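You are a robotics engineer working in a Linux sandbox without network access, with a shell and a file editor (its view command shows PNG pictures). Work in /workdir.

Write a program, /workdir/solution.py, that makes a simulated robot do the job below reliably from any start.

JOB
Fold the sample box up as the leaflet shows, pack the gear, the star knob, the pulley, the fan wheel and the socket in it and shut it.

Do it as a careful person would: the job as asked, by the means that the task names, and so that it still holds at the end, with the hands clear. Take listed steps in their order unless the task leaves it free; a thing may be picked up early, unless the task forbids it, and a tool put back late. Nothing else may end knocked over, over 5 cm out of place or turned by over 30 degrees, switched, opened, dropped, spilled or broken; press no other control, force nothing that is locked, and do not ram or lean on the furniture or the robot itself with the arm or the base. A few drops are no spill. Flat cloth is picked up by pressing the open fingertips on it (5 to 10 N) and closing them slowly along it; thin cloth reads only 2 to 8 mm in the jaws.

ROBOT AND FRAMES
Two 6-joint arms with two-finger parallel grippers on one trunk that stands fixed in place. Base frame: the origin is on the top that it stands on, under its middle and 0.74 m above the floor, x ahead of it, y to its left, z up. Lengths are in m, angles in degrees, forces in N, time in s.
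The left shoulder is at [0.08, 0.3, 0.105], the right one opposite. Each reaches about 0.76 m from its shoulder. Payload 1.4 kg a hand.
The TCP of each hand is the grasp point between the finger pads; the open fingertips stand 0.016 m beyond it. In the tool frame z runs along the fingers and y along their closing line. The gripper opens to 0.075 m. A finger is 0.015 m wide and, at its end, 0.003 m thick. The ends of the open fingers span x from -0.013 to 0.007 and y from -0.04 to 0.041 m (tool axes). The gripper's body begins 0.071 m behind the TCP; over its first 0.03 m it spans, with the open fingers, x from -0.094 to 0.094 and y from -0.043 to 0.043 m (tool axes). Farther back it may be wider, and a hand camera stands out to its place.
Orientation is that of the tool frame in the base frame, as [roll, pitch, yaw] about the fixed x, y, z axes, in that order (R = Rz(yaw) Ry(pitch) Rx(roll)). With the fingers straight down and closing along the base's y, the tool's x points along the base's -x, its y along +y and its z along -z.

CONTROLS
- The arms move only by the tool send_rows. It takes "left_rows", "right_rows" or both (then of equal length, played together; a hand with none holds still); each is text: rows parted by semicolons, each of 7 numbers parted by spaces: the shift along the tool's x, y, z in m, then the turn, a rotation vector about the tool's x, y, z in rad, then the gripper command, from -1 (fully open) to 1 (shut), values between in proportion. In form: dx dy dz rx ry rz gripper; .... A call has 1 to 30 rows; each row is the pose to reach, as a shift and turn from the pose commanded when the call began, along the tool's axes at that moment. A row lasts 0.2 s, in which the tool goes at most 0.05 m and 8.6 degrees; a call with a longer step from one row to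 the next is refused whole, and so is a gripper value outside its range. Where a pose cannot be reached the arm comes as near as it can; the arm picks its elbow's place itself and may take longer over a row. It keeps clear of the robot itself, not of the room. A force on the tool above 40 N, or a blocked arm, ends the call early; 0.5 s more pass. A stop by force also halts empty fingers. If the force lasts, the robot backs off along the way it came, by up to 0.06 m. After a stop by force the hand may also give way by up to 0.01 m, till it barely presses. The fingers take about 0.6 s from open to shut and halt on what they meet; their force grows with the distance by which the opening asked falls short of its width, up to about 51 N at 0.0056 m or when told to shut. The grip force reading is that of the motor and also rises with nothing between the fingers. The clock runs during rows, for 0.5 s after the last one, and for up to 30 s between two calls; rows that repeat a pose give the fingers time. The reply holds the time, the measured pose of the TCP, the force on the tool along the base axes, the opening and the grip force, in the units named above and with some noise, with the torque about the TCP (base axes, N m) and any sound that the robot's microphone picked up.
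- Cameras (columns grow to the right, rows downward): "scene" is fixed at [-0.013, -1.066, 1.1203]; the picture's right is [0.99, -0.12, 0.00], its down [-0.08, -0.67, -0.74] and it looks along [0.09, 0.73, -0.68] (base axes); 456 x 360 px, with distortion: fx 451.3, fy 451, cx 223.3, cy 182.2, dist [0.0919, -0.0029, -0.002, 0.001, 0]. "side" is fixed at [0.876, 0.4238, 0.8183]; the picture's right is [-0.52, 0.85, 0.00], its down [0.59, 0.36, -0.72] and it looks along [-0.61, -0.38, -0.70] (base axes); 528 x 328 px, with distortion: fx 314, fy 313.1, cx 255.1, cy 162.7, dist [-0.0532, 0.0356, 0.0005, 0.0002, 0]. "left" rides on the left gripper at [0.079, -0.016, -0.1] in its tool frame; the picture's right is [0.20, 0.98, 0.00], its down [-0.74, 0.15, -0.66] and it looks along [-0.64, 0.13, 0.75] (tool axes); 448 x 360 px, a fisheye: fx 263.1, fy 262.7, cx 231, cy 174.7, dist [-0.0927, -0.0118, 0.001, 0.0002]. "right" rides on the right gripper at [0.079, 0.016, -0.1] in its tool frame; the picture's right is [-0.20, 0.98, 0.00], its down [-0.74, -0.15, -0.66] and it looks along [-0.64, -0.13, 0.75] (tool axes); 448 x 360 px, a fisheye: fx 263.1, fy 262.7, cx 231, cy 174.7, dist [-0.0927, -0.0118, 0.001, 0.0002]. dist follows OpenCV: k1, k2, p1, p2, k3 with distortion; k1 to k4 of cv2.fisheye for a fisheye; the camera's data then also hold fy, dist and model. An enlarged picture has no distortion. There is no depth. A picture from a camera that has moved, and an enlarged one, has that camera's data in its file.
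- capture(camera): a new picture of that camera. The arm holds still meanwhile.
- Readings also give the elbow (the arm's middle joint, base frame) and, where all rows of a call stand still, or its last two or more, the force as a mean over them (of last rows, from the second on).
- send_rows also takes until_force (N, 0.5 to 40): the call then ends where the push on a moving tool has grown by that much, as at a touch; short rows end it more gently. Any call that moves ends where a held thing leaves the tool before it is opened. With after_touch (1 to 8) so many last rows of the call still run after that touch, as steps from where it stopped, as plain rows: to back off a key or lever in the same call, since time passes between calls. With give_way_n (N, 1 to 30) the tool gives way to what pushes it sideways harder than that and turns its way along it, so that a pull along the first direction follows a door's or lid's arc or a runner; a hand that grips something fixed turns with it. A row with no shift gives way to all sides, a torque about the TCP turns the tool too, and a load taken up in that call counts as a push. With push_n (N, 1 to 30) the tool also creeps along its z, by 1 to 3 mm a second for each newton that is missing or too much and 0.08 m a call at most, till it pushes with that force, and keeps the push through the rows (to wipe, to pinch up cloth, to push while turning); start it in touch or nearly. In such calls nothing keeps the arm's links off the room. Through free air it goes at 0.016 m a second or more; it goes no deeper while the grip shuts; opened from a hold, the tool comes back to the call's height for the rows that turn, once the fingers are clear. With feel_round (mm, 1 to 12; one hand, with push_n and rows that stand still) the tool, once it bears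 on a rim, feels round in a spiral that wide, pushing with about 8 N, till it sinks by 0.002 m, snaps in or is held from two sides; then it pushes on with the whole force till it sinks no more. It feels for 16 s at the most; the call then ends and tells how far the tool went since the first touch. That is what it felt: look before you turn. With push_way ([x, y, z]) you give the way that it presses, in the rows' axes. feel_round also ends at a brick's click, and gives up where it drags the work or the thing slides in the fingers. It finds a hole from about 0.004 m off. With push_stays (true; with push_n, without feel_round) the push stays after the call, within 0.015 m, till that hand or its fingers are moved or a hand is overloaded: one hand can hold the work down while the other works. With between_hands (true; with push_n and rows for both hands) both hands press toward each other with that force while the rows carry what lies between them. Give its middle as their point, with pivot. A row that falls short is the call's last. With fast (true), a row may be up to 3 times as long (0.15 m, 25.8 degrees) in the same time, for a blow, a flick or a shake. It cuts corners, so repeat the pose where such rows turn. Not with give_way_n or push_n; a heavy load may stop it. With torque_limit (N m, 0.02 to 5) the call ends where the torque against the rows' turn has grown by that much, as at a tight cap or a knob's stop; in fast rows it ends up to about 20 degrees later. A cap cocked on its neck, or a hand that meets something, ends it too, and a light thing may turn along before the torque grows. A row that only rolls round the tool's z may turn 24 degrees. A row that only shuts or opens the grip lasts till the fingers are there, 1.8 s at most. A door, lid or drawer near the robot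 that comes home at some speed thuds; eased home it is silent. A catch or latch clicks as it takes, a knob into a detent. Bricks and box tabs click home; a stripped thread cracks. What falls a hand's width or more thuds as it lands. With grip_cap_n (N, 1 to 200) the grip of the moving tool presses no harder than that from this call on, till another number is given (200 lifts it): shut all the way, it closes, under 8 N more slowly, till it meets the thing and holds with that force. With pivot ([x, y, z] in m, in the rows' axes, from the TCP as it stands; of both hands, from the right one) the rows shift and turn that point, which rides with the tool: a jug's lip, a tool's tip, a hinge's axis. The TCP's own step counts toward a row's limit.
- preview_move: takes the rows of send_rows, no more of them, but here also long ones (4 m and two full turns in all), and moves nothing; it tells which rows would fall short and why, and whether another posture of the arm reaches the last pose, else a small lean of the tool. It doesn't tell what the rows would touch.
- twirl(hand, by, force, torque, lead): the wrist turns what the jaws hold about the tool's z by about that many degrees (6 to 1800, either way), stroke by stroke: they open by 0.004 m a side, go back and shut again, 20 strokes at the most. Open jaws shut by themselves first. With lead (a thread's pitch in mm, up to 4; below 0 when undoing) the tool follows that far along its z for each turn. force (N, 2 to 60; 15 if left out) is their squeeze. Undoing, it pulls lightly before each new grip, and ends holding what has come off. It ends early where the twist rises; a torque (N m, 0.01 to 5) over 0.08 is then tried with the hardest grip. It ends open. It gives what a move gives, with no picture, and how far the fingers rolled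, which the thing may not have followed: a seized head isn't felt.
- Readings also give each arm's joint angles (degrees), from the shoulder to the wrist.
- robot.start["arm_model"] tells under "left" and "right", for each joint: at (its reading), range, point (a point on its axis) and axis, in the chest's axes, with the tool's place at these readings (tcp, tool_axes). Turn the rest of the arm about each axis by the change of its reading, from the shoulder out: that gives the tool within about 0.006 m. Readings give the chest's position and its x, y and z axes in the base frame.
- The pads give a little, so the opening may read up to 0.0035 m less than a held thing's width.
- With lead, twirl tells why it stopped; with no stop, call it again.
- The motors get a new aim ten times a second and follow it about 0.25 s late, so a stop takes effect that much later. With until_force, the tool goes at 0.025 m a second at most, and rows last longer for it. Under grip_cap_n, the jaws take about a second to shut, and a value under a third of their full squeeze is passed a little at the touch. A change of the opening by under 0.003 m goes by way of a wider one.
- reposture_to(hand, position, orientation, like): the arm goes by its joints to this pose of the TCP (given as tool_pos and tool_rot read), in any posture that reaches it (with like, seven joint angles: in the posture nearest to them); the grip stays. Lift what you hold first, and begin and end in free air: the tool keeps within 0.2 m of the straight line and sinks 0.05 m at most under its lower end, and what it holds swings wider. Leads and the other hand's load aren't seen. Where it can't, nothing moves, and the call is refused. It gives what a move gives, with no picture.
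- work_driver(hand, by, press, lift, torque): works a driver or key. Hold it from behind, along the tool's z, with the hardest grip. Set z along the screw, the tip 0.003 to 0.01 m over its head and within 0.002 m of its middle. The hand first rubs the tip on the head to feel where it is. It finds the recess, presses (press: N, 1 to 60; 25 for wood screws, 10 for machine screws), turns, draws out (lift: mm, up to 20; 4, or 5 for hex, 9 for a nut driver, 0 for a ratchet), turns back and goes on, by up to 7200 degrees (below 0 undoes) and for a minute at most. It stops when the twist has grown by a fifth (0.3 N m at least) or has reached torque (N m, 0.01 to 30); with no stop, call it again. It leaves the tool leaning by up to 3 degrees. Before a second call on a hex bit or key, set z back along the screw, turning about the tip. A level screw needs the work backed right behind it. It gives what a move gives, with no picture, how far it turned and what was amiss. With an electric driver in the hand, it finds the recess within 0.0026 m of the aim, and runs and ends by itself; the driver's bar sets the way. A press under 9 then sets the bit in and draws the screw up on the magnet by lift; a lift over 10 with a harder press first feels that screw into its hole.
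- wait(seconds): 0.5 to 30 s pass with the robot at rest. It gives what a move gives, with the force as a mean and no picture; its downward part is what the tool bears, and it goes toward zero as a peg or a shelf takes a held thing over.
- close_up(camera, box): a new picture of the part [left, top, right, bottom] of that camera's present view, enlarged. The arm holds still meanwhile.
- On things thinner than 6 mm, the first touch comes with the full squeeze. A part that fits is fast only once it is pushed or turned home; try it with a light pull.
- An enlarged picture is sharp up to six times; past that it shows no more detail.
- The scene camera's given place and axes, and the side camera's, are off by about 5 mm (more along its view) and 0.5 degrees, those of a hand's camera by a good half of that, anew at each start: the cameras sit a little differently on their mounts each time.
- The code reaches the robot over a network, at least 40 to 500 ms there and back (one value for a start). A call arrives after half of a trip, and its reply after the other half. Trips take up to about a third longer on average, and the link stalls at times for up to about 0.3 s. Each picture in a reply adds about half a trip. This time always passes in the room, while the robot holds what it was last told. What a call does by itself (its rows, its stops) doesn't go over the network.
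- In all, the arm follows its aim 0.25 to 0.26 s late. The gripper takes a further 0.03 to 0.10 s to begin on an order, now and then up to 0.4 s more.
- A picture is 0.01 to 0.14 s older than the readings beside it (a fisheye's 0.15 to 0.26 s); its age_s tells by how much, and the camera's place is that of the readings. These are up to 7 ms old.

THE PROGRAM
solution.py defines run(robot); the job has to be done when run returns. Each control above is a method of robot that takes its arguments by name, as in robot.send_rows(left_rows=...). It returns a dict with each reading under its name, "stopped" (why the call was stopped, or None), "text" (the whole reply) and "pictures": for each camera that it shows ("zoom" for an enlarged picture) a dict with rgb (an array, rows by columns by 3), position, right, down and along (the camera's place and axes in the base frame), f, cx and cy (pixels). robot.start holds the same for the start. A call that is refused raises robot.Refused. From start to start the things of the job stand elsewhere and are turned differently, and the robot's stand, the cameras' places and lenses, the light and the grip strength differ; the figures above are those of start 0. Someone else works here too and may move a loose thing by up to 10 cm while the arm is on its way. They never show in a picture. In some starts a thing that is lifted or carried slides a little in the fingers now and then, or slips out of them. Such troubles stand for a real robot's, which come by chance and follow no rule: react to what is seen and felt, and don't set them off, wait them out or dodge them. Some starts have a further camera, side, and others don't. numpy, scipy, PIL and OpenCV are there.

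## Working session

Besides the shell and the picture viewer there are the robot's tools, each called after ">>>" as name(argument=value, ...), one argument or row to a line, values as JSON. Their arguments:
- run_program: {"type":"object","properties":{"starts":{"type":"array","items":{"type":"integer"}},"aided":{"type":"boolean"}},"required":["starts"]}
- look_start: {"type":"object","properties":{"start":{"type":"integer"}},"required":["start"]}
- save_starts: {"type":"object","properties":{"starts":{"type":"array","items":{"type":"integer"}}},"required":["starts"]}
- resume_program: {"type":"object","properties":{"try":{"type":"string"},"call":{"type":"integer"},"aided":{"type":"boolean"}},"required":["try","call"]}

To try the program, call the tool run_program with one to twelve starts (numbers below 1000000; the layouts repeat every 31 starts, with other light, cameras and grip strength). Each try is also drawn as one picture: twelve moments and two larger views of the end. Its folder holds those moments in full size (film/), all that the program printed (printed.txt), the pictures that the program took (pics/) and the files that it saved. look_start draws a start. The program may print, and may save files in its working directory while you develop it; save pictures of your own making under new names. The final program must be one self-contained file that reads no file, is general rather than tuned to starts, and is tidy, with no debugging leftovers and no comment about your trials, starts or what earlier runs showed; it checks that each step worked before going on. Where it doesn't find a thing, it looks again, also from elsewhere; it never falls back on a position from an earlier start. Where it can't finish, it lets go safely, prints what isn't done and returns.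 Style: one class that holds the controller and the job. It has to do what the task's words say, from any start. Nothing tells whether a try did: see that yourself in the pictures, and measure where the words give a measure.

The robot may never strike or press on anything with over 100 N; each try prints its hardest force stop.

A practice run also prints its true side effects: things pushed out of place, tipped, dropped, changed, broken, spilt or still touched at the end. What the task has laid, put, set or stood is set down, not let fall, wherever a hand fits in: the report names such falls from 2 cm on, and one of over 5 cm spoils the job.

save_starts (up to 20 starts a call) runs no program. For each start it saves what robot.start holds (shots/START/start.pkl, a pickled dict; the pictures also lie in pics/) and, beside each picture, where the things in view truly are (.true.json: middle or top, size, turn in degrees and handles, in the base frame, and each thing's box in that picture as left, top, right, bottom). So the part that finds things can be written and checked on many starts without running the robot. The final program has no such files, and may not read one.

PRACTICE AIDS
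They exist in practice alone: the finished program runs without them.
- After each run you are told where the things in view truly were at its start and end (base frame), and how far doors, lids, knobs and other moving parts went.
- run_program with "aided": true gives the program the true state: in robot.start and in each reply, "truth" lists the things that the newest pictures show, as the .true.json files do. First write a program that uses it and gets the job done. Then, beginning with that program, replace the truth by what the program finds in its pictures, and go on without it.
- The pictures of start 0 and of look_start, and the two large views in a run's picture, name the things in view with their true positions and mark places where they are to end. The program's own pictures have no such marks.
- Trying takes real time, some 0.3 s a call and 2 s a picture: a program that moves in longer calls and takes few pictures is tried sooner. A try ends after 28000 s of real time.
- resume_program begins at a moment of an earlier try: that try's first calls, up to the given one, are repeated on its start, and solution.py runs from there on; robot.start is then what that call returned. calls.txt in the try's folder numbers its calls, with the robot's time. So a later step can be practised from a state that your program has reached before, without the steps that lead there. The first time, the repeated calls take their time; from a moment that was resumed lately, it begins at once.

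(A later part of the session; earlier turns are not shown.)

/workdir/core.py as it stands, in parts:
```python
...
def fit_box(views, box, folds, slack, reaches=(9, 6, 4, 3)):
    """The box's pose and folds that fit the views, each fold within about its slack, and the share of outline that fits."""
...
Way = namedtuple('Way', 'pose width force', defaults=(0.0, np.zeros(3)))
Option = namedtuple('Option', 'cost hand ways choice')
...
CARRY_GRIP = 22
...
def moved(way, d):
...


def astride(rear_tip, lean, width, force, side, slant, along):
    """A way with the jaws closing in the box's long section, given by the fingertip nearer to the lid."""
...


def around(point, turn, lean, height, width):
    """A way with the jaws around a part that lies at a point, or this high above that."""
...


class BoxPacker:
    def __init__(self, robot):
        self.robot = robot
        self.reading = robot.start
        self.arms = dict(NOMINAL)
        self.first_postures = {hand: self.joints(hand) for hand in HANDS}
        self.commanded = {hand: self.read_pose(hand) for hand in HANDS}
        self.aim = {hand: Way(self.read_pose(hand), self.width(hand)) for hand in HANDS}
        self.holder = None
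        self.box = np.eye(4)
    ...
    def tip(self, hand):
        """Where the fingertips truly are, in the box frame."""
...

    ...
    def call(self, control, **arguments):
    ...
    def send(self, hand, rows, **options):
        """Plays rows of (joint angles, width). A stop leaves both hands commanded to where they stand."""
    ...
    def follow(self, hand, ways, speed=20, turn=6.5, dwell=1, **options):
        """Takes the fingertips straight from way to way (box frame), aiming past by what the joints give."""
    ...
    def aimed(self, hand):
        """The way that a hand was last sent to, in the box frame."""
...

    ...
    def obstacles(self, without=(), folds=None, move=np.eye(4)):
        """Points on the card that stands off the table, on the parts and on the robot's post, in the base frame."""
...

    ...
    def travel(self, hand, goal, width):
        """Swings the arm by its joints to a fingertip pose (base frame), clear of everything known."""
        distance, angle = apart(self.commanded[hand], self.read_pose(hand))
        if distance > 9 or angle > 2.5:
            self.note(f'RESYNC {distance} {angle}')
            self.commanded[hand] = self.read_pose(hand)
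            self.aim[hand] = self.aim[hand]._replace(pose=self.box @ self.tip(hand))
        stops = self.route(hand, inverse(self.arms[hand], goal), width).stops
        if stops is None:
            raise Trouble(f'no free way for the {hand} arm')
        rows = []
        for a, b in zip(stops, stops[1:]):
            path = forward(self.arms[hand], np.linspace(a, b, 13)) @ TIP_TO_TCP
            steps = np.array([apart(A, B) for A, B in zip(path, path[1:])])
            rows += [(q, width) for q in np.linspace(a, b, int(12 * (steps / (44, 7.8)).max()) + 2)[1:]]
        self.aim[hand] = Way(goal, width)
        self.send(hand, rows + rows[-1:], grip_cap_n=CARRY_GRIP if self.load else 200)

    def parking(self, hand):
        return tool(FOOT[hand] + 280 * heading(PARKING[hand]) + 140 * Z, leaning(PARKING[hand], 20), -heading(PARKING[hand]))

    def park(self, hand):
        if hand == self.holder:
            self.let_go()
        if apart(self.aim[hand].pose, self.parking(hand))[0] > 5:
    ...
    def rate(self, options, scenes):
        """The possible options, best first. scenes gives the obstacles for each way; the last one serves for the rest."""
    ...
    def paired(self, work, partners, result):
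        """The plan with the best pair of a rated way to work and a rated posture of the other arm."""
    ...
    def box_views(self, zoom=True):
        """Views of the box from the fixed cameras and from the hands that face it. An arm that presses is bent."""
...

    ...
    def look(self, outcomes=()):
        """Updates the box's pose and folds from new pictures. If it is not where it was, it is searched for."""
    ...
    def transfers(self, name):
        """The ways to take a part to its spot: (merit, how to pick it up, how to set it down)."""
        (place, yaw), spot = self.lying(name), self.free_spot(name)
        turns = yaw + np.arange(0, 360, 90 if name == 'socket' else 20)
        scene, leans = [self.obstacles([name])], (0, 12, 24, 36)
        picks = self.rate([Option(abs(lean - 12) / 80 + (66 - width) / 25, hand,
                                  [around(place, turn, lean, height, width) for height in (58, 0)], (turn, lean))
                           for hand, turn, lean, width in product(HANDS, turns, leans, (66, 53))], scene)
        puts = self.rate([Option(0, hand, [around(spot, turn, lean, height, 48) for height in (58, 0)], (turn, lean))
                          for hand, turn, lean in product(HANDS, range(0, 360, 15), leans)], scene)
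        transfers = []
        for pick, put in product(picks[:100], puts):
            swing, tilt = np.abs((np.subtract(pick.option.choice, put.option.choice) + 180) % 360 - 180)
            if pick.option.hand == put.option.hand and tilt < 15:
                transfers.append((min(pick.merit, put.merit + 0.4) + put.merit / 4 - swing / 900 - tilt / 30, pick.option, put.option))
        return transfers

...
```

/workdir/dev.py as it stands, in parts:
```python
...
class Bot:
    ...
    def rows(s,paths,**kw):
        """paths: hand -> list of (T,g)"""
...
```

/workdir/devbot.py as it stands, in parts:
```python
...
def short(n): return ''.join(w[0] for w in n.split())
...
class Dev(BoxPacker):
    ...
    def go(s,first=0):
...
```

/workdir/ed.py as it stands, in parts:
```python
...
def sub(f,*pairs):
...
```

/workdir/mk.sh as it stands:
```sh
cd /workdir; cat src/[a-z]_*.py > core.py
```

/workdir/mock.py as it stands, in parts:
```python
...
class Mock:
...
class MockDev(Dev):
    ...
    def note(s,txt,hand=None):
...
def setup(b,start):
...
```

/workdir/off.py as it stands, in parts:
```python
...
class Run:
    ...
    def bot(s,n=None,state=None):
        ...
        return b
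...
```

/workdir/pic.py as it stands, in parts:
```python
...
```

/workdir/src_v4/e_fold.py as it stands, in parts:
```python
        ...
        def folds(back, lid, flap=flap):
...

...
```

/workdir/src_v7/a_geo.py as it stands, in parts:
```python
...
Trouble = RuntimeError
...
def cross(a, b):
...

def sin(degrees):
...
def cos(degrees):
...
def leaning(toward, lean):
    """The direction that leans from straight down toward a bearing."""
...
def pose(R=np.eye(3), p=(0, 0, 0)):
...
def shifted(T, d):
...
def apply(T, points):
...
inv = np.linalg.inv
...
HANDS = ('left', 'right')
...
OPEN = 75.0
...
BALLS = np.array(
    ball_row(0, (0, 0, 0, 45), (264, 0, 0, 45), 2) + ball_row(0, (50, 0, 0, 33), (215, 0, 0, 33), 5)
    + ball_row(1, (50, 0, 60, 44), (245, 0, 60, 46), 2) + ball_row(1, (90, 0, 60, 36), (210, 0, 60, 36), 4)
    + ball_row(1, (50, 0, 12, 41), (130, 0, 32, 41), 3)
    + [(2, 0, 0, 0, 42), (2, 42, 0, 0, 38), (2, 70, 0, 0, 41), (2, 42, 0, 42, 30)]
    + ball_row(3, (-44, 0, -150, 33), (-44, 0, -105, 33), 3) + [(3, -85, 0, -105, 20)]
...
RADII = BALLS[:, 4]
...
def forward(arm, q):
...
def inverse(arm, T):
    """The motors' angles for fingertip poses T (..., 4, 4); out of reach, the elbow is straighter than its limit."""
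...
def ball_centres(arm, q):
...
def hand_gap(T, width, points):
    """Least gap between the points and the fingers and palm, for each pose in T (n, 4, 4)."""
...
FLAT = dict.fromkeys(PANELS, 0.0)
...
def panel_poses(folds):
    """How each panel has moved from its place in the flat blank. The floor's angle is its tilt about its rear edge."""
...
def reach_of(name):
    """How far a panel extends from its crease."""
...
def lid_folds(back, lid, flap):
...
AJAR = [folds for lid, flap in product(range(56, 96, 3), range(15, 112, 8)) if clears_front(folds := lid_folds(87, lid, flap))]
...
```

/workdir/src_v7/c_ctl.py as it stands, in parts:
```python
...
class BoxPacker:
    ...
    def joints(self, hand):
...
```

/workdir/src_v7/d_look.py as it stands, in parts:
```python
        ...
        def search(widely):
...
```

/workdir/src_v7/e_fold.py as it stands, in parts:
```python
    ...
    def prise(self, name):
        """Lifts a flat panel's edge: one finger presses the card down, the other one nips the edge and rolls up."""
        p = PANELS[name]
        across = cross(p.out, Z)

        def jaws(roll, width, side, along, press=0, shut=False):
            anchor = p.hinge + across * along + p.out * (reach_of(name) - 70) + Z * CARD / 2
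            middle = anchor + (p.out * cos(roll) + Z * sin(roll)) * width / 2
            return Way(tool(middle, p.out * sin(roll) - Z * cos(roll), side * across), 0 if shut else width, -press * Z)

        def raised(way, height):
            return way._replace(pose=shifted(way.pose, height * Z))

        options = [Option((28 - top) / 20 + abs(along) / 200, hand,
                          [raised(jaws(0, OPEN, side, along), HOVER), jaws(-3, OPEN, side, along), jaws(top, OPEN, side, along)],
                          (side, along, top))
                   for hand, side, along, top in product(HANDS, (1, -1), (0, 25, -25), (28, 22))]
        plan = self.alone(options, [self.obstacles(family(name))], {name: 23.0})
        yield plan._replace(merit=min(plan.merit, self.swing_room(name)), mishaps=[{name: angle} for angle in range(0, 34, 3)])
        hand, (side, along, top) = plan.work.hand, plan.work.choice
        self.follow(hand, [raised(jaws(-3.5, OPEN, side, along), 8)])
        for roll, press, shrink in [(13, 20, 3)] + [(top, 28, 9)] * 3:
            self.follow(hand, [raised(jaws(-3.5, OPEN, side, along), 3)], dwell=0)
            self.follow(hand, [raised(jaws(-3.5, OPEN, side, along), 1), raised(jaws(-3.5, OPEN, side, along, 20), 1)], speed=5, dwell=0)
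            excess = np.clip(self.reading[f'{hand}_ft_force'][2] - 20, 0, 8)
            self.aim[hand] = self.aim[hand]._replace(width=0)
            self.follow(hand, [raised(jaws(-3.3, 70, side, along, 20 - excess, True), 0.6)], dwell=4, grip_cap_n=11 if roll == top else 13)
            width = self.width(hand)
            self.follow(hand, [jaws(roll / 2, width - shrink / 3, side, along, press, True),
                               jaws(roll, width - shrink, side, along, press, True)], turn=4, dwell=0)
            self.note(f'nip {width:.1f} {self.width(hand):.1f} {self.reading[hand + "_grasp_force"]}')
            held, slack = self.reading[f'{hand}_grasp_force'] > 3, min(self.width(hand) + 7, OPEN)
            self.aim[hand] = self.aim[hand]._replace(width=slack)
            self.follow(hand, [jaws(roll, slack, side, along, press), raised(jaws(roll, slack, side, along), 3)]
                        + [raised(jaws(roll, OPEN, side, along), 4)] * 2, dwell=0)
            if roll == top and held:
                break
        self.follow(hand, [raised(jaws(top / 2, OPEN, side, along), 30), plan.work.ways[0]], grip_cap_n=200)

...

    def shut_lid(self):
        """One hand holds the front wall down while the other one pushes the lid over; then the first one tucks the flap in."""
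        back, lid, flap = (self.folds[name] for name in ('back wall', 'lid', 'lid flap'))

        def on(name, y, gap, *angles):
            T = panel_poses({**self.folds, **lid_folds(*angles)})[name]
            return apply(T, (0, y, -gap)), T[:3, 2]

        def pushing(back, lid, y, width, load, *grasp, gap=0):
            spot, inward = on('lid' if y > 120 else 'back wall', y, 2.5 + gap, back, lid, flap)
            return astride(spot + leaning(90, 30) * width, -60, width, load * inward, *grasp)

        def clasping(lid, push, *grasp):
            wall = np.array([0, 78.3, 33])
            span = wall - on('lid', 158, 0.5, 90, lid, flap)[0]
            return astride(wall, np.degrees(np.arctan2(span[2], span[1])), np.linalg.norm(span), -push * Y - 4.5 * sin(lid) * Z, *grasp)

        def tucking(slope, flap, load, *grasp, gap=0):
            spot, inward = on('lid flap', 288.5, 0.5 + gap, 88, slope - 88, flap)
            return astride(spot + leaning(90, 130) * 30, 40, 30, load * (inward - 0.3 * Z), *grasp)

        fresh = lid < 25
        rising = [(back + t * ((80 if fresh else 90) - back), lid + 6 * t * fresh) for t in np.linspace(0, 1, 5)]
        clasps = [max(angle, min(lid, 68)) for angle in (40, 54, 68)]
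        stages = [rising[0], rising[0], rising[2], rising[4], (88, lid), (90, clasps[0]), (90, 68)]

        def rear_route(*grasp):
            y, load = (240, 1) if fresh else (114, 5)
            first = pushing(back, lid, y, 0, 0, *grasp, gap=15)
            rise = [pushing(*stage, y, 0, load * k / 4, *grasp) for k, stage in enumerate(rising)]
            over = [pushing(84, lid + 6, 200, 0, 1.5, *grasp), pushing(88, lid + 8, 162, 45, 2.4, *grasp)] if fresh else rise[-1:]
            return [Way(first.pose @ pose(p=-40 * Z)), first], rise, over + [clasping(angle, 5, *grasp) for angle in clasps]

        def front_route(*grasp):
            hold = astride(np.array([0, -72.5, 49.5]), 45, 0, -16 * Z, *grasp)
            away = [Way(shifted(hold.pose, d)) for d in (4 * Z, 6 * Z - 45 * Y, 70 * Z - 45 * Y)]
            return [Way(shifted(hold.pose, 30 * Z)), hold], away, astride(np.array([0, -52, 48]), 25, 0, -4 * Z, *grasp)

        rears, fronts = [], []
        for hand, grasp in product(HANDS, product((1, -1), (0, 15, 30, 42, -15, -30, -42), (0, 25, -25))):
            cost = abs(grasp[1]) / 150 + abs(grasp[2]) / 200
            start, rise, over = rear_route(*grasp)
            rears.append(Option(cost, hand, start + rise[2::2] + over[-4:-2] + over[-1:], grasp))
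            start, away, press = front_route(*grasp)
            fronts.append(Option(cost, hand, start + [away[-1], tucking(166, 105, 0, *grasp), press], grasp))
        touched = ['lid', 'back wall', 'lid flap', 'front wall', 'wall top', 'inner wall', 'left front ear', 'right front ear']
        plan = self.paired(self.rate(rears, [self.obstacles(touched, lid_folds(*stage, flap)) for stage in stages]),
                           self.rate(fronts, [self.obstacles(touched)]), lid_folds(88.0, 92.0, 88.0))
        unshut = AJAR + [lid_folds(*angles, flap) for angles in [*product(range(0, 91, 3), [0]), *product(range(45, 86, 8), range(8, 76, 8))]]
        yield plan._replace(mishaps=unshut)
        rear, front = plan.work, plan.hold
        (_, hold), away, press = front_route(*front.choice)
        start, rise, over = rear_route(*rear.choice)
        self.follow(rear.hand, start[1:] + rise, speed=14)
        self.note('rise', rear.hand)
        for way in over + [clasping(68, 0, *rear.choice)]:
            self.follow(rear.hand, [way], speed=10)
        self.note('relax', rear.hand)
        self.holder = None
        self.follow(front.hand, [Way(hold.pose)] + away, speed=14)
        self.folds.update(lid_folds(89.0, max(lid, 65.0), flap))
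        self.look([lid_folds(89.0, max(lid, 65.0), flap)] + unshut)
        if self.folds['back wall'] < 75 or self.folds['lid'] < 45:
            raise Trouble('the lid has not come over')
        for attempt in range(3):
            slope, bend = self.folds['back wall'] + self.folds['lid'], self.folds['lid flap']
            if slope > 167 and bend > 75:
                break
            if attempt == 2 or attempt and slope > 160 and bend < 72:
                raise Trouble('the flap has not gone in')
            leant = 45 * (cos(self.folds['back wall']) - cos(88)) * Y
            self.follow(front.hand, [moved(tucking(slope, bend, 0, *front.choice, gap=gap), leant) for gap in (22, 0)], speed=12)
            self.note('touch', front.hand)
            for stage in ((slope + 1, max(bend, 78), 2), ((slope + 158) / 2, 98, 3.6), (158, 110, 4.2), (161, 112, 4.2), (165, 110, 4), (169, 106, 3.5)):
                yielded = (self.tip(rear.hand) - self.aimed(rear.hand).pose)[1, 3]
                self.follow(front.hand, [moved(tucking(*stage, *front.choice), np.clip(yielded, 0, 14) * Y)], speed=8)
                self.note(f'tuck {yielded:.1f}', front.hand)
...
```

```bash
cd /workdir; python3 - <<'EOF'
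import glob,re,collections
D=collections.defaultdict(list)
for f in sorted(glob.glob('runs/05[689]_*/dev.txt')):
    cur=None
    for l in open(f):
        m=re.match(r'  plan (\w+) m',l)
        if m: cur=[m[1],[]];continue
        m=re.match(r'\d+ nip (\S+) (\S+) (\S+)',l)
        if m and cur: cur[1].append('%.0f>%.0f%s'%(float(m[1]),float(m[2]),'*' if float(m[3])>3 else ''))
        elif 'look' in l and cur and cur[1]:
            a=re.search(cur[0]+r'=(\d+)',l);mv=re.search(r'moved (\[.*?\])',l);D[cur[0]].append(' '.join(cur[1])+' ='+(a[1] if a else '?')+(mv[1] if mv and cur[0]=='lf' else ''));cur=None
for k,v in D.items():
    print(k);print(' | '.join(v if k=='lf' else v[-14:]))
EOF
```

```text
rs
67>65* 69>60* =24 | 62>61* 62>56* =21 | 68>65* 71>61* =25 | 67>65* 69>61* =24 | 65>49 64>52* =20 | 60>59* 64>58* =22 | 63>44 64>58* =20 | 66>64* 69>60* =23 | 66>64* 66>57* =23 | 64>42 62>55* =21 | 66>63* 69>59* =23 | 66>65* 69>59* =24 | 65>63* 66>58* =22 | 64>46 66>58* =20
ls
63>61* 64>59* =18 | 65>63* 67>59* =23 | 63>61* 65>58* =21 | 66>64* 66>59* =22 | 65>63* 62>50* =20 | 71>69* 71>62* =24 | 65>63* 66>59* =17 | 65>64* 68>60* =23 | 63>35 63>56* =22 | 64>62* 64>56* =22 | 66>63* 66>58* =22 | 63>62* 66>57* =21 | 66>62* 67>58* =23 | 64>63* 64>57* =22
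llw
62>60* 63>50* =30 | 70>67* 68>44* =34 | 63>60* 67>53* =30 | 62>60* 64>50* =30 | 62>31 65>55* =25 | 68>57 69>57* =28 | 66>49 68>40 66>47* =33 | 65>62* 67>54* =31 | 64>60* 66>51* =31 | 64>60* 64>51* =30 | 64>44 66>53* =29 | 64>61* 63>49* =31 | 65>33 66>53* =29 | 65>60* 64>46* =30
rlw
67>64* 69>54* =34 | 66>63* 63>49 59>34 58>33* =29 | 68>65* 70>55* =32 | 66>62* 67>46* =32 | 66>45 66>53* =26 | 62>60* 67>52* =28 | 63>40 61>46 58>28 59>11 =54 | 66>63* 71>57* =29 | 67>63* 62>48* =30 | 64>42 67>53* =26 | 67>63* 68>47* =32 | 66>63* 66>50* =32 | 64>61* 66>53* =31 | 65>40 67>47* =31
lf
62>60* 63>48 64>41* =37[-0.9 -8.5] | 59>55* 60>47* =28[-1.7 -2.2] | 64>61* 64>55* =25 | 63>60* 66>53* =28 | 64>60* 62>53* =24[-2.9 -2.8] | 61>32 63>50* =28[-1.5 -6.0] | 72>52 71>59* =27[1.6 2.7] | 65>53* 61>43 56>31* =28[1.6 -18.7] | 63>56* 61>48* =29[-0.0 -8.6] | 66>62* 67>53* =31[-1.4 -7.7] | 63>52 65>50* =26[2.8 -5.6] | 63>36 63>51 55>42 54>24 =48[1.7 -34] | 62>59* 63>33* =24[-1.7 -27] | 63>60* 64>48* =31[-7.3 -8.1] | 67>35 51>0* =5 | 66>62* 69>48 50>11 55>12 =58[-0.1 -37] | 47>20* 50>12 52>12* =73[-4.0 -4.8] | 66>45 66>54 55>31* =26[3.1 -28] | 64>42 66>51* =27[-2.3 -3.7] | 63>60* 63>52* =31 | 66>47 66>44* =29[-0.6 -9.6] | 65>61* 65>41 59>33* =31[1.6 -19.4] | 66>63* 63>51* =31[0.3 -3.2] | 66>56 66>50* =30[-0.6 -10.2] | 62>44 64>48 57>32 56>33* =35[1.6 -27] | 64>61* 64>55* =26 | 67>52 69>38 67>50 58>13* =75[-3.6 -29] | 61>57* 61>53* =23[-1.7 -3.0] | 67>64* 68>51* =32[0.8 -13.0] | 64>53 65>48 49>15 56>17 =55[-2.6 -33] | 54>31 56>16 58>5 58>19 =?[-6.1 -30] | 61>59* 62>48* =29[0.9 -6.9] | 63>42 64>51* =29 | 61>22 59>42 54>34* =25[1.0 -31] | 63>47 60>42* =27[-0.1 -12.9]
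```

```bash
cd /workdir; cat ed.py; cat > e1.py <<'EOF'
from ed import *
# nip: never close so far that the panel is folded over
sub('e',"""        across = cross(p.out, Z)

        def jaws(roll, width, side, along, press=0, shut=False):""","""        across, least = cross(p.out, Z), 74 - reach_of(name)

        def jaws(roll, width, side, along, press=0, shut=False):""",
"side * across), 0 if shut else width, -press * Z)","side * across), least if shut else width, -press * Z)",
"mishaps=[{name: angle} for angle in range(0, 34, 3)])","mishaps=[{name: angle} for angle in range(0, 67, 3)])",
"""            self.aim[hand] = self.aim[hand]._replace(width=0)
            self.follow(hand, [raised(jaws(-3.3""","""            self.aim[hand] = self.aim[hand]._replace(width=least)
            self.follow(hand, [raised(jaws(-3.3""",
"""            held, slack = self.reading[f'{hand}_grasp_force'] > 3, min(self.width(hand) + 7, OPEN)
""","""            enough = self.reading[f'{hand}_grasp_force'] > 3 or self.width(hand) < least + 2
            slack = min(self.width(hand) + 7, OPEN)
""","if roll == top and held:","if roll == top and enough:")
s=open('src/e_fold.py').read();i=s.index("    def shut_lid(self):")
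s=s[:i]+'''    def shut_lid(self):
        """One hand holds the front wall down while the other one pushes the lid over; then the first one tucks the flap in."""
        back, lid, flap = (self.folds[name] for name in ('back wall', 'lid', 'lid flap'))

        def pushing(back, lid, y, width, load, *grasp, gap=0):
            spot, inward = on_panel('lid', y, 2.5 + gap, back, lid, flap)
            return astride(spot + leaning(90, 30) * width, -60, width, load * inward, *grasp)

        def clasping(lid, push, *grasp):
            wall = np.array([0, 78.3, 33])
            span = wall - on_panel('lid', 158, 0.5, 90, lid, flap)[0]
            return astride(wall, np.degrees(np.arctan2(span[2], span[1])), np.linalg.norm(span), -push * Y - 4.5 * sin(lid) * Z, *grasp)

        def rear_route(*grasp):
            """The ways, and the angles of the back wall and the lid at each. A lid that was over before needs no raising."""
            if lid > 25:
                end, behind = clasping(68, 5, *grasp), max(25, on_panel('lid', 158, 0, back, lid, flap)[0][1] - 22)
                ways = [Way(shifted(end.pose, behind * Y + z * Z), end.width) for z in (40, 0)]
                return ways + [end], [(back, lid), (back, lid), (90, max(lid, 68))]
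            first = pushing(back, lid, 240, 0, 0, *grasp, gap=15)
            rising = [(back + t * (80 - back), lid + 6 * t) for t in np.linspace(0, 1, 5)]
            ways = ([Way(first.pose @ pose(p=-40 * Z)), first] + [pushing(*stage, 240, 0, k / 4, *grasp) for k, stage in enumerate(rising)]
                    + [pushing(84, lid + 6, 200, 0, 1.5, *grasp), pushing(88, lid + 8, 162, 45, 2.4, *grasp)]
                    + [clasping(angle, 5, *grasp) for angle in (40, 54, 68)])
            return ways, rising[:1] * 2 + rising + [(84, lid + 6), (88, lid + 8), (90, 40), (90, 54), (90, 68)]

        def front_route(*grasp):
            hold = astride(np.array([0, -72.5, 49.5]), 45, 0, -16 * Z, *grasp)
            away = [Way(shifted(hold.pose, d)) for d in (4 * Z, 6 * Z - 45 * Y, 70 * Z - 45 * Y)]
            return [Way(shifted(hold.pose, 30 * Z)), hold], away, astride(np.array([0, -52, 48]), 25, 0, -4 * Z, *grasp)

        rears, fronts, checked = [], [], (0, 1, 2) if lid > 25 else (0, 1, 4, 6, 8, 9, 11)
        for hand, grasp in product(HANDS, product((1, -1), (0, 15, 30, 42, -15, -30, -42), (0, 25, -25))):
            cost = abs(grasp[1]) / 150 + abs(grasp[2]) / 200
            ways, angles = rear_route(*grasp)
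            rears.append(Option(cost, hand, [ways[k] for k in checked], grasp))
            start, away, press = front_route(*grasp)
            fronts.append(Option(cost, hand, start + [away[-1], tucking(166, 105, 0, grasp), press], grasp))
        touched = ['lid', 'back wall', 'lid flap', 'front wall', 'wall top', 'inner wall', 'left front ear', 'right front ear']
        plan = self.paired(self.rate(rears, [self.obstacles(touched, lid_folds(*angles[k], flap)) for k in checked]),
                           self.rate(fronts, [self.obstacles(touched)]), lid_folds(88.0, 92.0, 88.0))
        unshut = AJAR + [lid_folds(*pair, flap) for pair in [*product(range(0, 91, 3), [0]), *product(range(45, 86, 8), range(8, 76, 8))]]
        yield plan._replace(mishaps=unshut)
        rear, front = plan.work, plan.hold
        (_, hold), away, press = front_route(*front.choice)
        ways = rear_route(*rear.choice)[0]
        if lid <= 25:
            self.follow(rear.hand, ways[1:7], speed=14)
            self.note('rise', rear.hand)
        for way in ways[1 if lid > 25 else 7:] + [clasping(68, 0, *rear.choice)]:
            self.follow(rear.hand, [way], speed=10)
        self.note('relax', rear.hand)
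        self.holder = None
        self.follow(front.hand, [Way(hold.pose)] + away, speed=14)
        over = lid_folds(89.0, max(lid, 65.0), flap)
        self.folds.update(over)
        self.look([over] + unshut)
        if self.folds['back wall'] < 75 or self.folds['lid'] < 45:
            raise Trouble('the lid has not come over')
        for attempt in range(3):
            if self.folds['back wall'] + self.folds['lid'] > 167 and self.folds['lid flap'] > 75:
                break
            if attempt == 2:
                raise Trouble('the flap has not gone in')
            self.tuck_flap(front.hand, front.choice)
            self.follow(front.hand, [Way(self.aimed(front.hand).pose @ pose(p=-30 * Z), 30), away[-1]])
            self.note('free', front.hand)
            tucked = lid_folds(86.0, 83.0, 91.0)
            self.folds.update(tucked)
            self.look([tucked] + AJAR)
        self.follow(front.hand, [Way(shifted(press.pose, 45 * Z))])
        self.follow(front.hand, [press], speed=5, dwell=3, until_force=14)
        self.note('press', front.hand)
        self.follow(rear.hand, [Way(self.aimed(rear.hand).pose @ pose(p=-60 * Z), 48)])
        self.follow(front.hand, [Way(shifted(press.pose, 50 * Z))], speed=8)

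    def tuck_flap(self, hand, grasp):
        """One finger bends the flap in and the other one takes the lid down, till the flap is behind the front wall.

        The box gives way meanwhile, so it is watched: a flap that is bent too far is no longer springy enough to hold the lid.
        """
        slope = self.folds['back wall'] + self.folds['lid']
        bend, width = (self.folds['lid flap'], 44) if slope > 162 else (min(self.folds['lid flap'], 62), 30)
        leant = 45 * (cos(self.folds['back wall']) - cos(88)) * Y
        self.follow(hand, [moved(tucking(slope, bend, 0, grasp, gap, width), leant) for gap in (22, 0)], speed=12)
        self.note('touch', hand)
        for stage in ((slope + 1, max(bend, 78), 2), ((slope + 158) / 2, 98, 3.6)):
            self.follow(hand, [tucking(*stage, grasp, 0, width)], speed=8)
            self.note('tuck', hand)
        for bend in (107, 113, 119):
            ahead = 0.0
            for slope in (158, 160, 161.5, 163):
                way = tucking(slope, bend, 4, grasp)
                self.follow(hand, [moved(way, ahead * Y)], speed=8)
                self.folds.update(lid_folds(85.0, slope - 85.0, bend - 9.0))
                self.box = fit_box(self.box_views(), self.box, self.folds, self.slack())[0]
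                ahead = np.clip(ahead + (way.pose - self.tip(hand))[1, 3] * 0.6, -5, 7)
                self.note(f'tuck {ahead:.1f}', hand)
            self.follow(hand, [moved(tucking(*stage, grasp), ahead * Y) for stage in ((166, bend - 1, 4), (169, bend - 4, 3.5))], speed=6)
            self.note('in', hand)
            if self.tip(hand)[2, 3] < self.aimed(hand).pose[2, 3] + 5:
                return
'''
open('src/e_fold.py','w').write(s)
sub('c','''class BoxPacker:
''','''def on_panel(name, y, gap, *angles):
    """A point on the middle line of a panel, a gap outside it, and the inward direction; angles as for lid_folds."""
    T = panel_poses({**FLAT, **lid_folds(*angles)})[name]
    return apply(T, (0, y, -gap)), T[:3, 2]


def tucking(slope, bend, load, grasp, gap=0, width=30):
    """A way with one fingertip on the lid's flap and the other one over the lid."""
    spot, inward = on_panel('lid flap', 288.5, 0.5 + gap, 88, slope - 88, bend)
    return astride(spot + leaning(90, 130) * width, 40, width, load * (inward - 0.3 * Z), *grasp)


class BoxPacker:
''',
"""        self.send(hand, rows + rows[-1:], grip_cap_n=CARRY_GRIP if self.load else 200)
""","""        self.send(hand, rows + rows[-1:], grip_cap_n=CARRY_GRIP if self.load else 200)
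        if self.stretch(hand, goal) > 0:
            self.call('wait', seconds=3)

    def stretch(self, hand, T):
        \"\"\"Above 0 where the arm is so nearly straight that the hand takes long to come to rest.\"\"\"
        return max(0, 1 - np.degrees(inverse(self.arms[hand], T)[2]) / 50)
""")
sub('f',"""        picks = self.rate([Option(abs(lean - 12) / 80 + (66 - width) / 25, hand,
                                  [around(place, turn, lean, height, width) for height in (58, 0)], (turn, lean))
                           for hand, turn, lean, width in product(HANDS, turns, leans, (66, 53))], scene)
""","""        picks = [Option(abs(lean - 12) / 80 + (66 - width) / 25, hand,
                        [around(place, turn, lean, height, width) for height in (58, 0)], (turn, lean))
                 for hand, turn, lean, width in product(HANDS, turns, leans, (66, 53))]
        picks = self.rate([pick._replace(cost=pick.cost + 2 * self.stretch(pick.hand, self.box @ pick.ways[0].pose)) for pick in picks], scene)
""")
EOF
python3 e1.py; sh mk.sh; sed -n '/^def panel_poses/,/^def /p' src/a_geo.py; python3 - <<'EOF'
from core import *
for a in ((161,112),(161,107),(163,107),(158,107),(166,106),(169,103),(169,106)): print(a,tucking(*a,4,(-1,0,0)).pose[:3,3].round(1))
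EOF
cat mock.py | head -60
```

```text
"edit helpers"
def sub(f,*pairs):
    f=f if '.' in f else __import__('glob').glob(f'/workdir/src/{f}_*.py')[0];s=open(f).read()
    for a,b in zip(pairs[::2],pairs[1::2]):
        assert s.count(a)>=1,(f,a)
        s=s.replace(a,b)
    open(f,'w').write(s)
def cut(f,a,b,new):
    "replace from the text a up to (not including) the text b (None: the end)"
    f=f if '.' in f else __import__('glob').glob(f'/workdir/src/{f}_*.py')[0];s=open(f).read();i=s.index(a);j=s.index(b,i+1) if b else len(s)
    open(f,'w').write(s[:i]+new+s[j:])
def panel_poses(folds):
    """How each panel has moved from its place in the flat blank. The floor's angle is its tilt about its rear edge."""
    poses = {}
    for name, p in PANELS.items():
        R = from_rotvec(cross(p.out, Z) * np.radians(folds[name]))
        poses[name] = poses.get(p.parent, np.eye(4)) @ pose(R, p.hinge - R @ p.hinge)
    return poses


def reach_of(name):
(161, 112) [  0.  -46.3  78.7]
(161, 107) [  0.  -48.4  78.8]
(163, 107) [  0.  -49.1  74. ]
(158, 107) [  0. -47.  86.]
(166, 106) [  0.  -50.3  66.7]
(169, 103) [  0.  -51.9  59.4]
(169, 106) [  0.  -50.6  59.4]
from devbot import *
from scipy.spatial.transform import Rotation as Ro
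class Refused(Exception): pass
class Mock:
    Refused=Refused
    def __init__(s,start):
        s.start=pickle.load(open(f'/workdir/shots/{start}/start.pkl','rb'));s.r={k:v for k,v in s.start.items() if k.startswith(('left','right','time'))};s.r.update(stopped=None,text='',heard='click, click',left_grasp_force=10,right_grasp_force=10);s.calls=0
    def send_rows(s,**a):
        s.calls+=1
        for h in HANDS:
            if h+'_rows' not in a: continue
            T0=pose(Ro.from_euler('xyz',s.r[h+'_tool_rot'],degrees=True).as_matrix(),s.r[h+'_tool_pos']);P=np.eye(4);rows=[np.array(r.split(),float) for r in a[h+'_rows'].split(';')];assert len(rows)<=30
            for r in rows:
                T=nudge(r[:6]);d,w=apart(P,T);P=T
                if d>.05 or w>8.6: raise Refused(f'step {d} {w}')
            T=T0@T;s.r[h+'_tool_pos']=list(T[:3,3]);s.r[h+'_tool_rot']=list(Ro.from_matrix(T[:3,:3]).as_euler('xyz',degrees=True))
            cap=s.__dict__[h]=a.get('grip_cap_n',s.__dict__.get(h,200))
            s.r[h+'_width']=(1-r[6])*.0375 if r[6]<1 else {11:.068,13:.068,25:.002,CARRY_GRIP:.038}.get(cap,0)
        s.r['time']+=.2*len(rows)+.8;return dict(s.r)
    def wait(s,seconds): s.r['time']+=seconds;return dict(s.r)
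class MockDev(Dev):
    pics=0;quiet=False
    def look(s,*a,**k): MockDev.pics+=3
    def note(s,txt,hand=None):
        if txt.startswith('station'): print('   ',txt)
    def snap(s): pass
    def save(s): print('end t %.0f calls %d pics %d cpu %.0f'%(s.robot.r['time'],s.robot.calls,MockDev.pics,time.process_time()-s.c0))
    def shoot(s,*a): MockDev.pics+=1
    def spot_part(s,*a): return True
def truth0(start):
    tr={}
    for c in('scene','side','left','right'):
        f=f'/workdir/shots/{start}/pics/000_{c}.true.json'
        if os.path.exists(f): tr.update({t['name']:t for t in json.load(open(f))['things']})
    return tr
def setup(b,start):
    tr=truth0(start);b.box=true_box(tr,b.folds)[0]
    b.outward,b.edge={23:(heading(0),379.),30:(heading(0),475.)}.get(start,(heading(-45),325.))
    b.parts={k:Part(np.r_[np.array(t['centre'][:2])*1e3,8],t['yaw']) for k,t in tr.items() if k in SPOTS}
    t=tr.get('sample board') or dict(centre=np.mean([tr[k]['centre'] for k in SPOTS if k!='socket']+[tr['socket']['centre']]*2,0),yaw=tr['gear']['yaw']);b.board=np.float32(apply(flat_pose(*np.array(t['centre'][:2])*1e3,t['yaw']),[(85,125,0),(-85,125,0),(-85,-125,0),(85,-125,0)])[:,:2])
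if __name__=='__main__':
    for st in map(int,sys.argv[1:]):
        m=Mock(st);b=MockDev(m);setup(b,st);print('START',st,b.box[:2,3],'%.0f'%bearing(b.box[:,0]));MockDev.pics=0;b.go()
```

```bash
cd /workdir; python3 - <<'EOF'
from ed import *
sub('e',"for bend in (107, 113, 119):","for bend in (109, 115, 121):","bend - 9.0","bend - 11.0")
EOF
sh mk.sh; (python3 - <<'EOF' > /tmp/mock.txt 2>&1 &
import mock,sys
from mock import *
import core
MockDev.box_views=lambda s,*a:[]
core.fit_box=lambda v,box,*a:(box,)
for st in (2,23):
    m=Mock(st);b=MockDev(m);setup(b,st);print('START',st);b.go()
EOF
); sed -n '/MARK.*pack the fan wheel/,/MARK.*pack the socket/p' runs/059_start21/dev.txt | cut -c1-200; sed -n '/MARK.*fold the left side/,/MARK.*fold the right front ear/p;/MARK.*fold the right side/,/MARK.*fold the right front ear/p' runs/059_start29/dev.txt | uniq | cut -c1-150 | tail -50 | awk '{ if ($2=="station") {c++; if (c%4==0) print} else print}'; grep -B6 -A3 "Trying again" runs/059_start{13,7}/dev.txt -h | cut -c1-170
```

```text
== MARK 538 pack the fan wheel t=801 cpu=47
  plan bw m1.10: l (np.float64(-145.1573240496027), 12) 
541 look  | err box [0.9 1.2] -0.1  share 0.78 cpu 0.1
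542 spot socket True s [0.2 -0.3] yaw -1 in box [89 321] z [0.008, 0.026] tilt 0
545 picked l at [90 321 10.8] lag [-0.5 0.0 0.9] F [1.0 0.7 1.1] w 28.1 moved [-7.0 -35] -2 bw=24 l=-2 lf=55
556 look moved [-6.8 -35] -2 bw=29 | err box [0.7 0.8] -0.1 bw+6 share 0.44 cpu 0.7
561 put l at [85 358 15.4] lag [-0.7 0.4 -3.2] F [2.3 -0.3 9.7] w 28.0 moved [-0.9 -2.6] -0 lf=53
565 look moved [-0.9 -4.1] 0  | err box [0.8 1.2] -0.3 rlw+3 share 0.77 cpu 0.2
Trying again to pack the socket: the box has been moved.
566 station [308 -66] -1 does 1 merit 1.00 
  plan bw m0.97: l (np.float64(135.46880813535304), 24) 
570 look  | err box [0.8 1.1] -0.2  share 0.71 cpu 0.1
571 spot socket True s [-0.6 3.1] yaw -53 in box [84 360] z [0.008, 0.026] tilt 0
574 picked l at [84 363 13.0] lag [-0.9 0.7 -0.1] F [0.5 0.2 0.7] w 47.9 
579 look  | err box [0.7 0.8] -0.1  share 0.75 cpu 0.1
581 put l at [-13.5 -36 22] lag [0.5 3.1 -13.2] F [0.1 5.4 24] w 47.9 
584 spot socket True s [0.8 -14.6] yaw 56 in box [-7.2 -40] z [0.003, 0.038] tilt 28
587 look  | err box [0.6 0.6] -0.1  share 0.73 cpu 0.3
== MARK 587 pack the socket t=854 cpu=49
114 nip 65.8 57.0 7.1 
119 look ls=21 | err box [-0.6 0.8] -0.4  share 0.94 cpu 0.1
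  plan ls lfe lbe m1.06: r (-1, 12, 0, 0) | l (135, 15, 0) [40 -30]
123 look  | err box [-0.8 0.6] -0.5 ls+3 share 0.86 cpu 0.1
128 look  | err box [-0.8 0.6] -0.4  share 0.96 cpu 0.1
  holder l z 1.1 lean 15 F [1.6 -0.3 19.7]
133 over r at [-60 1.5 24] lag [1.3 -1.5 -0.1] F [-6.2 1.4 9.3] w 0.2 lbe=-10 lfe=-10 ls=139
138 look lbe=0 lfe=0 ls=84 | err box [-0.6 0.7] -0.4 lbe-5 share 0.95 cpu 0.2
== MARK 138 fold the left side t=238 cpu=17
  plan  m1.00: r ('left side', 0, 1, 0) 
144 look  | err box [-0.7 0.7] -0.4  share 0.94 cpu 0.1
147 pinch r at [-89 -0.6 26] lag [0.1 0.5 -2.4] F [0.1 0.5 -0.1] w 2.5 ls=89
153 look moved [3.6 1.1] -0 ls=84 | err box [-0.5 0.7] -0.3  share 0.96 cpu 0.1
Trying again to fold the right front ear: no posture was found for the arms.
154 station [283 -31] 44 does 0 merit 1.00 
  plan  m1.02: r ('left side', 0, -1, 0) 
158 look  | err box [-0.8 0.6] -0.4  share 0.94 cpu 0.1
161 pinch r at [-89 0.6 23] lag [-0.7 -0.7 0.5] F [-1.8 0.1 -0.4] w 2.1 ls=89
167 look moved [1.7 -2.1] -0 ls=84 | err box [-0.9 1.0] -0.3  share 0.91 cpu 0.1
Trying again to fold the right front ear: no posture was found for the arms.
168 station [304 -13.5] 45 does 0 merit 1.00 
  plan  m1.06: r ('left side', 30, -1, 0) 
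172 look  | err box [-1.0 0.9] -0.3  share 0.92 cpu 0.1
175 pinch r at [-89 31 24] lag [0.4 -0.7 -0.4] F [-1.1 -0.1 0.5] w 2.6 moved [-2.1 -1.5] -0 ls=89
181 look ls=84 | err box [-0.8 1.1] -0.3  share 0.90 cpu 0.1
Trying again to fold the right front ear: no posture was found for the arms.
182 station [282 -35] 45 does 5 merit 0.55 
  plan  m1.19: r ('left side', -30, 1, 0) 
186 look  | err box [-0.7 0.8] -0.3  share 0.96 cpu 0.1
189 pinch r at [-89 -29 24] lag [-0.4 -0.9 -0.6] F [-0.1 -0.0 0.3] w 2.4 ls=90
195 look moved [1.7 -2.7] -0 ls=84 | err box [-0.6 0.9] -0.4  share 0.96 cpu 0.1
Trying again to fold the right front ear: no posture was found for the arms.
  plan rfe m0.41: l (180, 0.5, 28, -15) | r (90, 30, 50) [-45 55]
200 look  | err box [-0.6 0.8] -0.3  share 0.89 cpu 0.1
205 look  | err box [-0.5 0.0] -0.3  share 0.87 cpu 0.1
  holder r z 1.3 lean 30 F [-2.5 1.2 17.1]
207 over l at [62 -53 18.4] lag [-5.5 -0.9 2.8] F [-0.4 -3.3 0.9] w 0.0 rfe=145
212 look rfe=83 rs=78 | err box [-0.1 0.5] -0.2 rfe-3 share 0.86 cpu 0.2
== MARK 212 fold the right front ear t=383 cpu=45
161 over l at [58 -52 19.0] lag [-3.6 -2.9 0.0] F [0.2 2.1 0.5] w 0.1 rfe=141 rs=80
166 look rfe=80 | err box [-0.4 -1.4] 0.5  share 0.82 cpu 0.2
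== MARK 166 fold the right front ear t=297 cpu=21
  plan lfe m1.00: r (60, 0.5, 28, 0) | l (135, 15, -95) [45 55]
  >> 168 right hand out of reach, approached as far as the arm can: row 1 (row 1: the arm would meet the other arm; short by 0.014 m and 3.0 degrees)
172 look  | err box [-0.2 -1.4] 0.5  share 0.81 cpu 0.2
Trying again to fold the left front ear: the right arm was stopped: out of reach.
174 station [300 -11.3] 46 does 4 merit 1.00 
  plan lfe m0.92: r (60, 0.5, 28, 15) | l (0, 0, 95) [20 50]
178 look  | err box [-0.0 -1.6] 0.6  share 0.86 cpu 0.1
--
317 look bw=42 f=42 | err box [1.9 -0.4] 0.2  share 0.65 cpu 0.3
== MARK 317 fold the back wall t=578 cpu=37
  plan llw m1.00: l (1, 0, 28) 
323 look  | err box [1.7 0.2] 0.3  share 0.71 cpu 0.1
  >> 327 stopped in row 4 (left hand): the force on the tool passed its limit at 40 N (the readings are from after the stop); the commanded pose is now the measured one
332 look  | err box [1.4 -0.0] -0.2  share 0.71 cpu 0.2
Trying again to lift the left lid wing: the left arm was stopped: stopped in row 4 (left hand): the force on the tool passed its limit at 40 N (the readings are from afte
334 station [390 -54] 45 does 6 merit 0.98 
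  plan llw m0.93: l (1, 0, 28) 
338 look  | err box [1.3 0.5] -0.1  share 0.85 cpu 0.1
```

```bash
cd /workdir; python3 pic.py 059_start21 3 1 540 541 542 545 561 571; cat > t72.py <<'EOF'
from off import *
R=Run('059_start21')
for n in (539,543,544,546,559,560):
    b=R.bot(n);b.reading=R.calls[n]['r'];pts=b.obstacles(['socket']);q=b.joints('left');T=forward(b.arms['left'],q);balls=ball_centres(b.arms['left'],q)
    d=cdist(balls,pts)-RADII[:,None];i,j=np.unravel_index(d.argmin(),d.shape)
    print(n,R.calls[n]['control'],'tip',b.tip('left')[:3,3],'z',b.tip('left')[:3,2],'hand %.0f'%hand_gap(T[None],b.width('left'),pts)[0],'ball',BALLS[i],'%.0f'%d.min(),apply(inv(b.box),pts[j]),b.reading['left_ft_force'],np.degrees(q),{short(k):round(v) for k,v in b.folds.items() if 'lid' in k or 'back w' in k})
EOF
python3 t72.py; sed -n '/^BALLS/,/^RADII/p;/^def hand_gap/,/^def /p' src/a_geo.py; cat /tmp/mock.txt | grep -v station | tail -22
```

```text
539 send_rows tip [94 323 68] z [0.2 0.1 -1.0] hand 44 ball [3.0 82 0.0 -120 22] 18 [4.3 228 150] [4.1, -1.0, 0.6] [1.7 15.1 96 60 100 35] {'bw': 37, 'l': 0, 'lf': 52, 'llw': 92, 'rlw': 98}
543 send_rows tip [89 320 12.0] z [0.2 0.1 -1.0] hand 37 ball [3.0 82 0.0 -120 22] -2 [12.9 228 113] [0.6, -0.1, 0.9] [2.2 17.2 106 49 102 44] {'bw': 37, 'l': 0, 'lf': 53, 'llw': 90, 'rlw': 99}
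544 send_rows tip [90 321 10.8] z [0.1 0.1 -1.0] hand 38 ball [3.0 82 0.0 -120 22] -1 [12.9 228 113] [1.0, 0.7, 1.1] [2.1 17.4 106 49 102 44] {'bw': 37, 'l': 0, 'lf': 53, 'llw': 90, 'rlw': 99}
546 send_rows tip [88 321 69] z [0.1 0.1 -1.0] hand 49 ball [3.0 82 0.0 -120 22] 7 [13.0 228 149] [-0.9, 0.0, -1.8] [2.0 14.3 97 62 102 44] {'bw': 37, 'l': 0, 'lf': 53, 'llw': 90, 'rlw': 99}
559 send_rows tip [83 360 68] z [0.1 0.2 -1.0] hand 73 ball [3.0 82 0.0 -120 22] 36 [13.0 231 146] [2.7, 0.2, -0.3] [1.8 14.2 97 61 102 44] {'bw': 35, 'l': 0, 'lf': 53, 'llw': 90, 'rlw': 99}
560 send_rows tip [85 358 15.4] z [0.1 0.2 -1.0] hand 62 ball [3.0 82 0.0 -120 22] 31 [12.9 230 110] [2.3, -0.3, 9.7] [2.2 17.0 106 50 102 44] {'bw': 35, 'l': 0, 'lf': 53, 'llw': 90, 'rlw': 99}
BALLS = np.array(
    ball_row(0, (0, 0, 0, 45), (264, 0, 0, 45), 2) + ball_row(0, (50, 0, 0, 33), (215, 0, 0, 33), 5)
    + ball_row(1, (50, 0, 60, 44), (245, 0, 60, 46), 2) + ball_row(1, (90, 0, 60, 36), (210, 0, 60, 36), 4)
    + ball_row(1, (50, 0, 12, 41), (130, 0, 32, 41), 3)
    + [(2, 0, 0, 0, 42), (2, 42, 0, 0, 38), (2, 70, 0, 0, 41), (2, 42, 0, 42, 30)]
    + ball_row(3, (-44, 0, -150, 33), (-44, 0, -105, 33), 3) + [(3, -85, 0, -105, 20)]
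    + [(3, x, y, -85, 18) for x in (-82, -56, -30, -6) for y in (-32, 0, 32)]
    + ball_row(3, (5, 0, -122, 9), (60, 0, -122, 9), 5) + [(3, 82, 0, -120, 22)])
RADII = BALLS[:, 4]
def hand_gap(T, width, points):
    """Least gap between the points and the fingers and palm, for each pose in T (n, 4, 4)."""
    x, y, z = np.moveaxis((points - T[:, None, :3, 3]) @ T[:, :3, :3], -1, 0)
    half = np.reshape(width, (-1, 1)) / 2
    y = np.abs(y) - half
    finger = [z, -z - 75, x - 7, (-x - np.interp(-z, [0, 50, 68], [7, 55, 97])) * 0.74,
              y - np.interp(-z, [0, 28, 50, 72], [2.5, 6.5, 17, 27]), -y - 9 * (half < 2)]
    palm = [z + 70, -z - 112, x - 9, -x - 100, y - np.maximum(30, 47 - half)]
    return np.minimum(np.max(finger, 0), np.max(palm, 0)).min(-1)


# ---------------------------------------------------------------- the box

CARD = 3.0
Panel = namedtuple('Panel', 'parent hinge out outline')


def panel(parent, hinge, out, outline, side=0):
```

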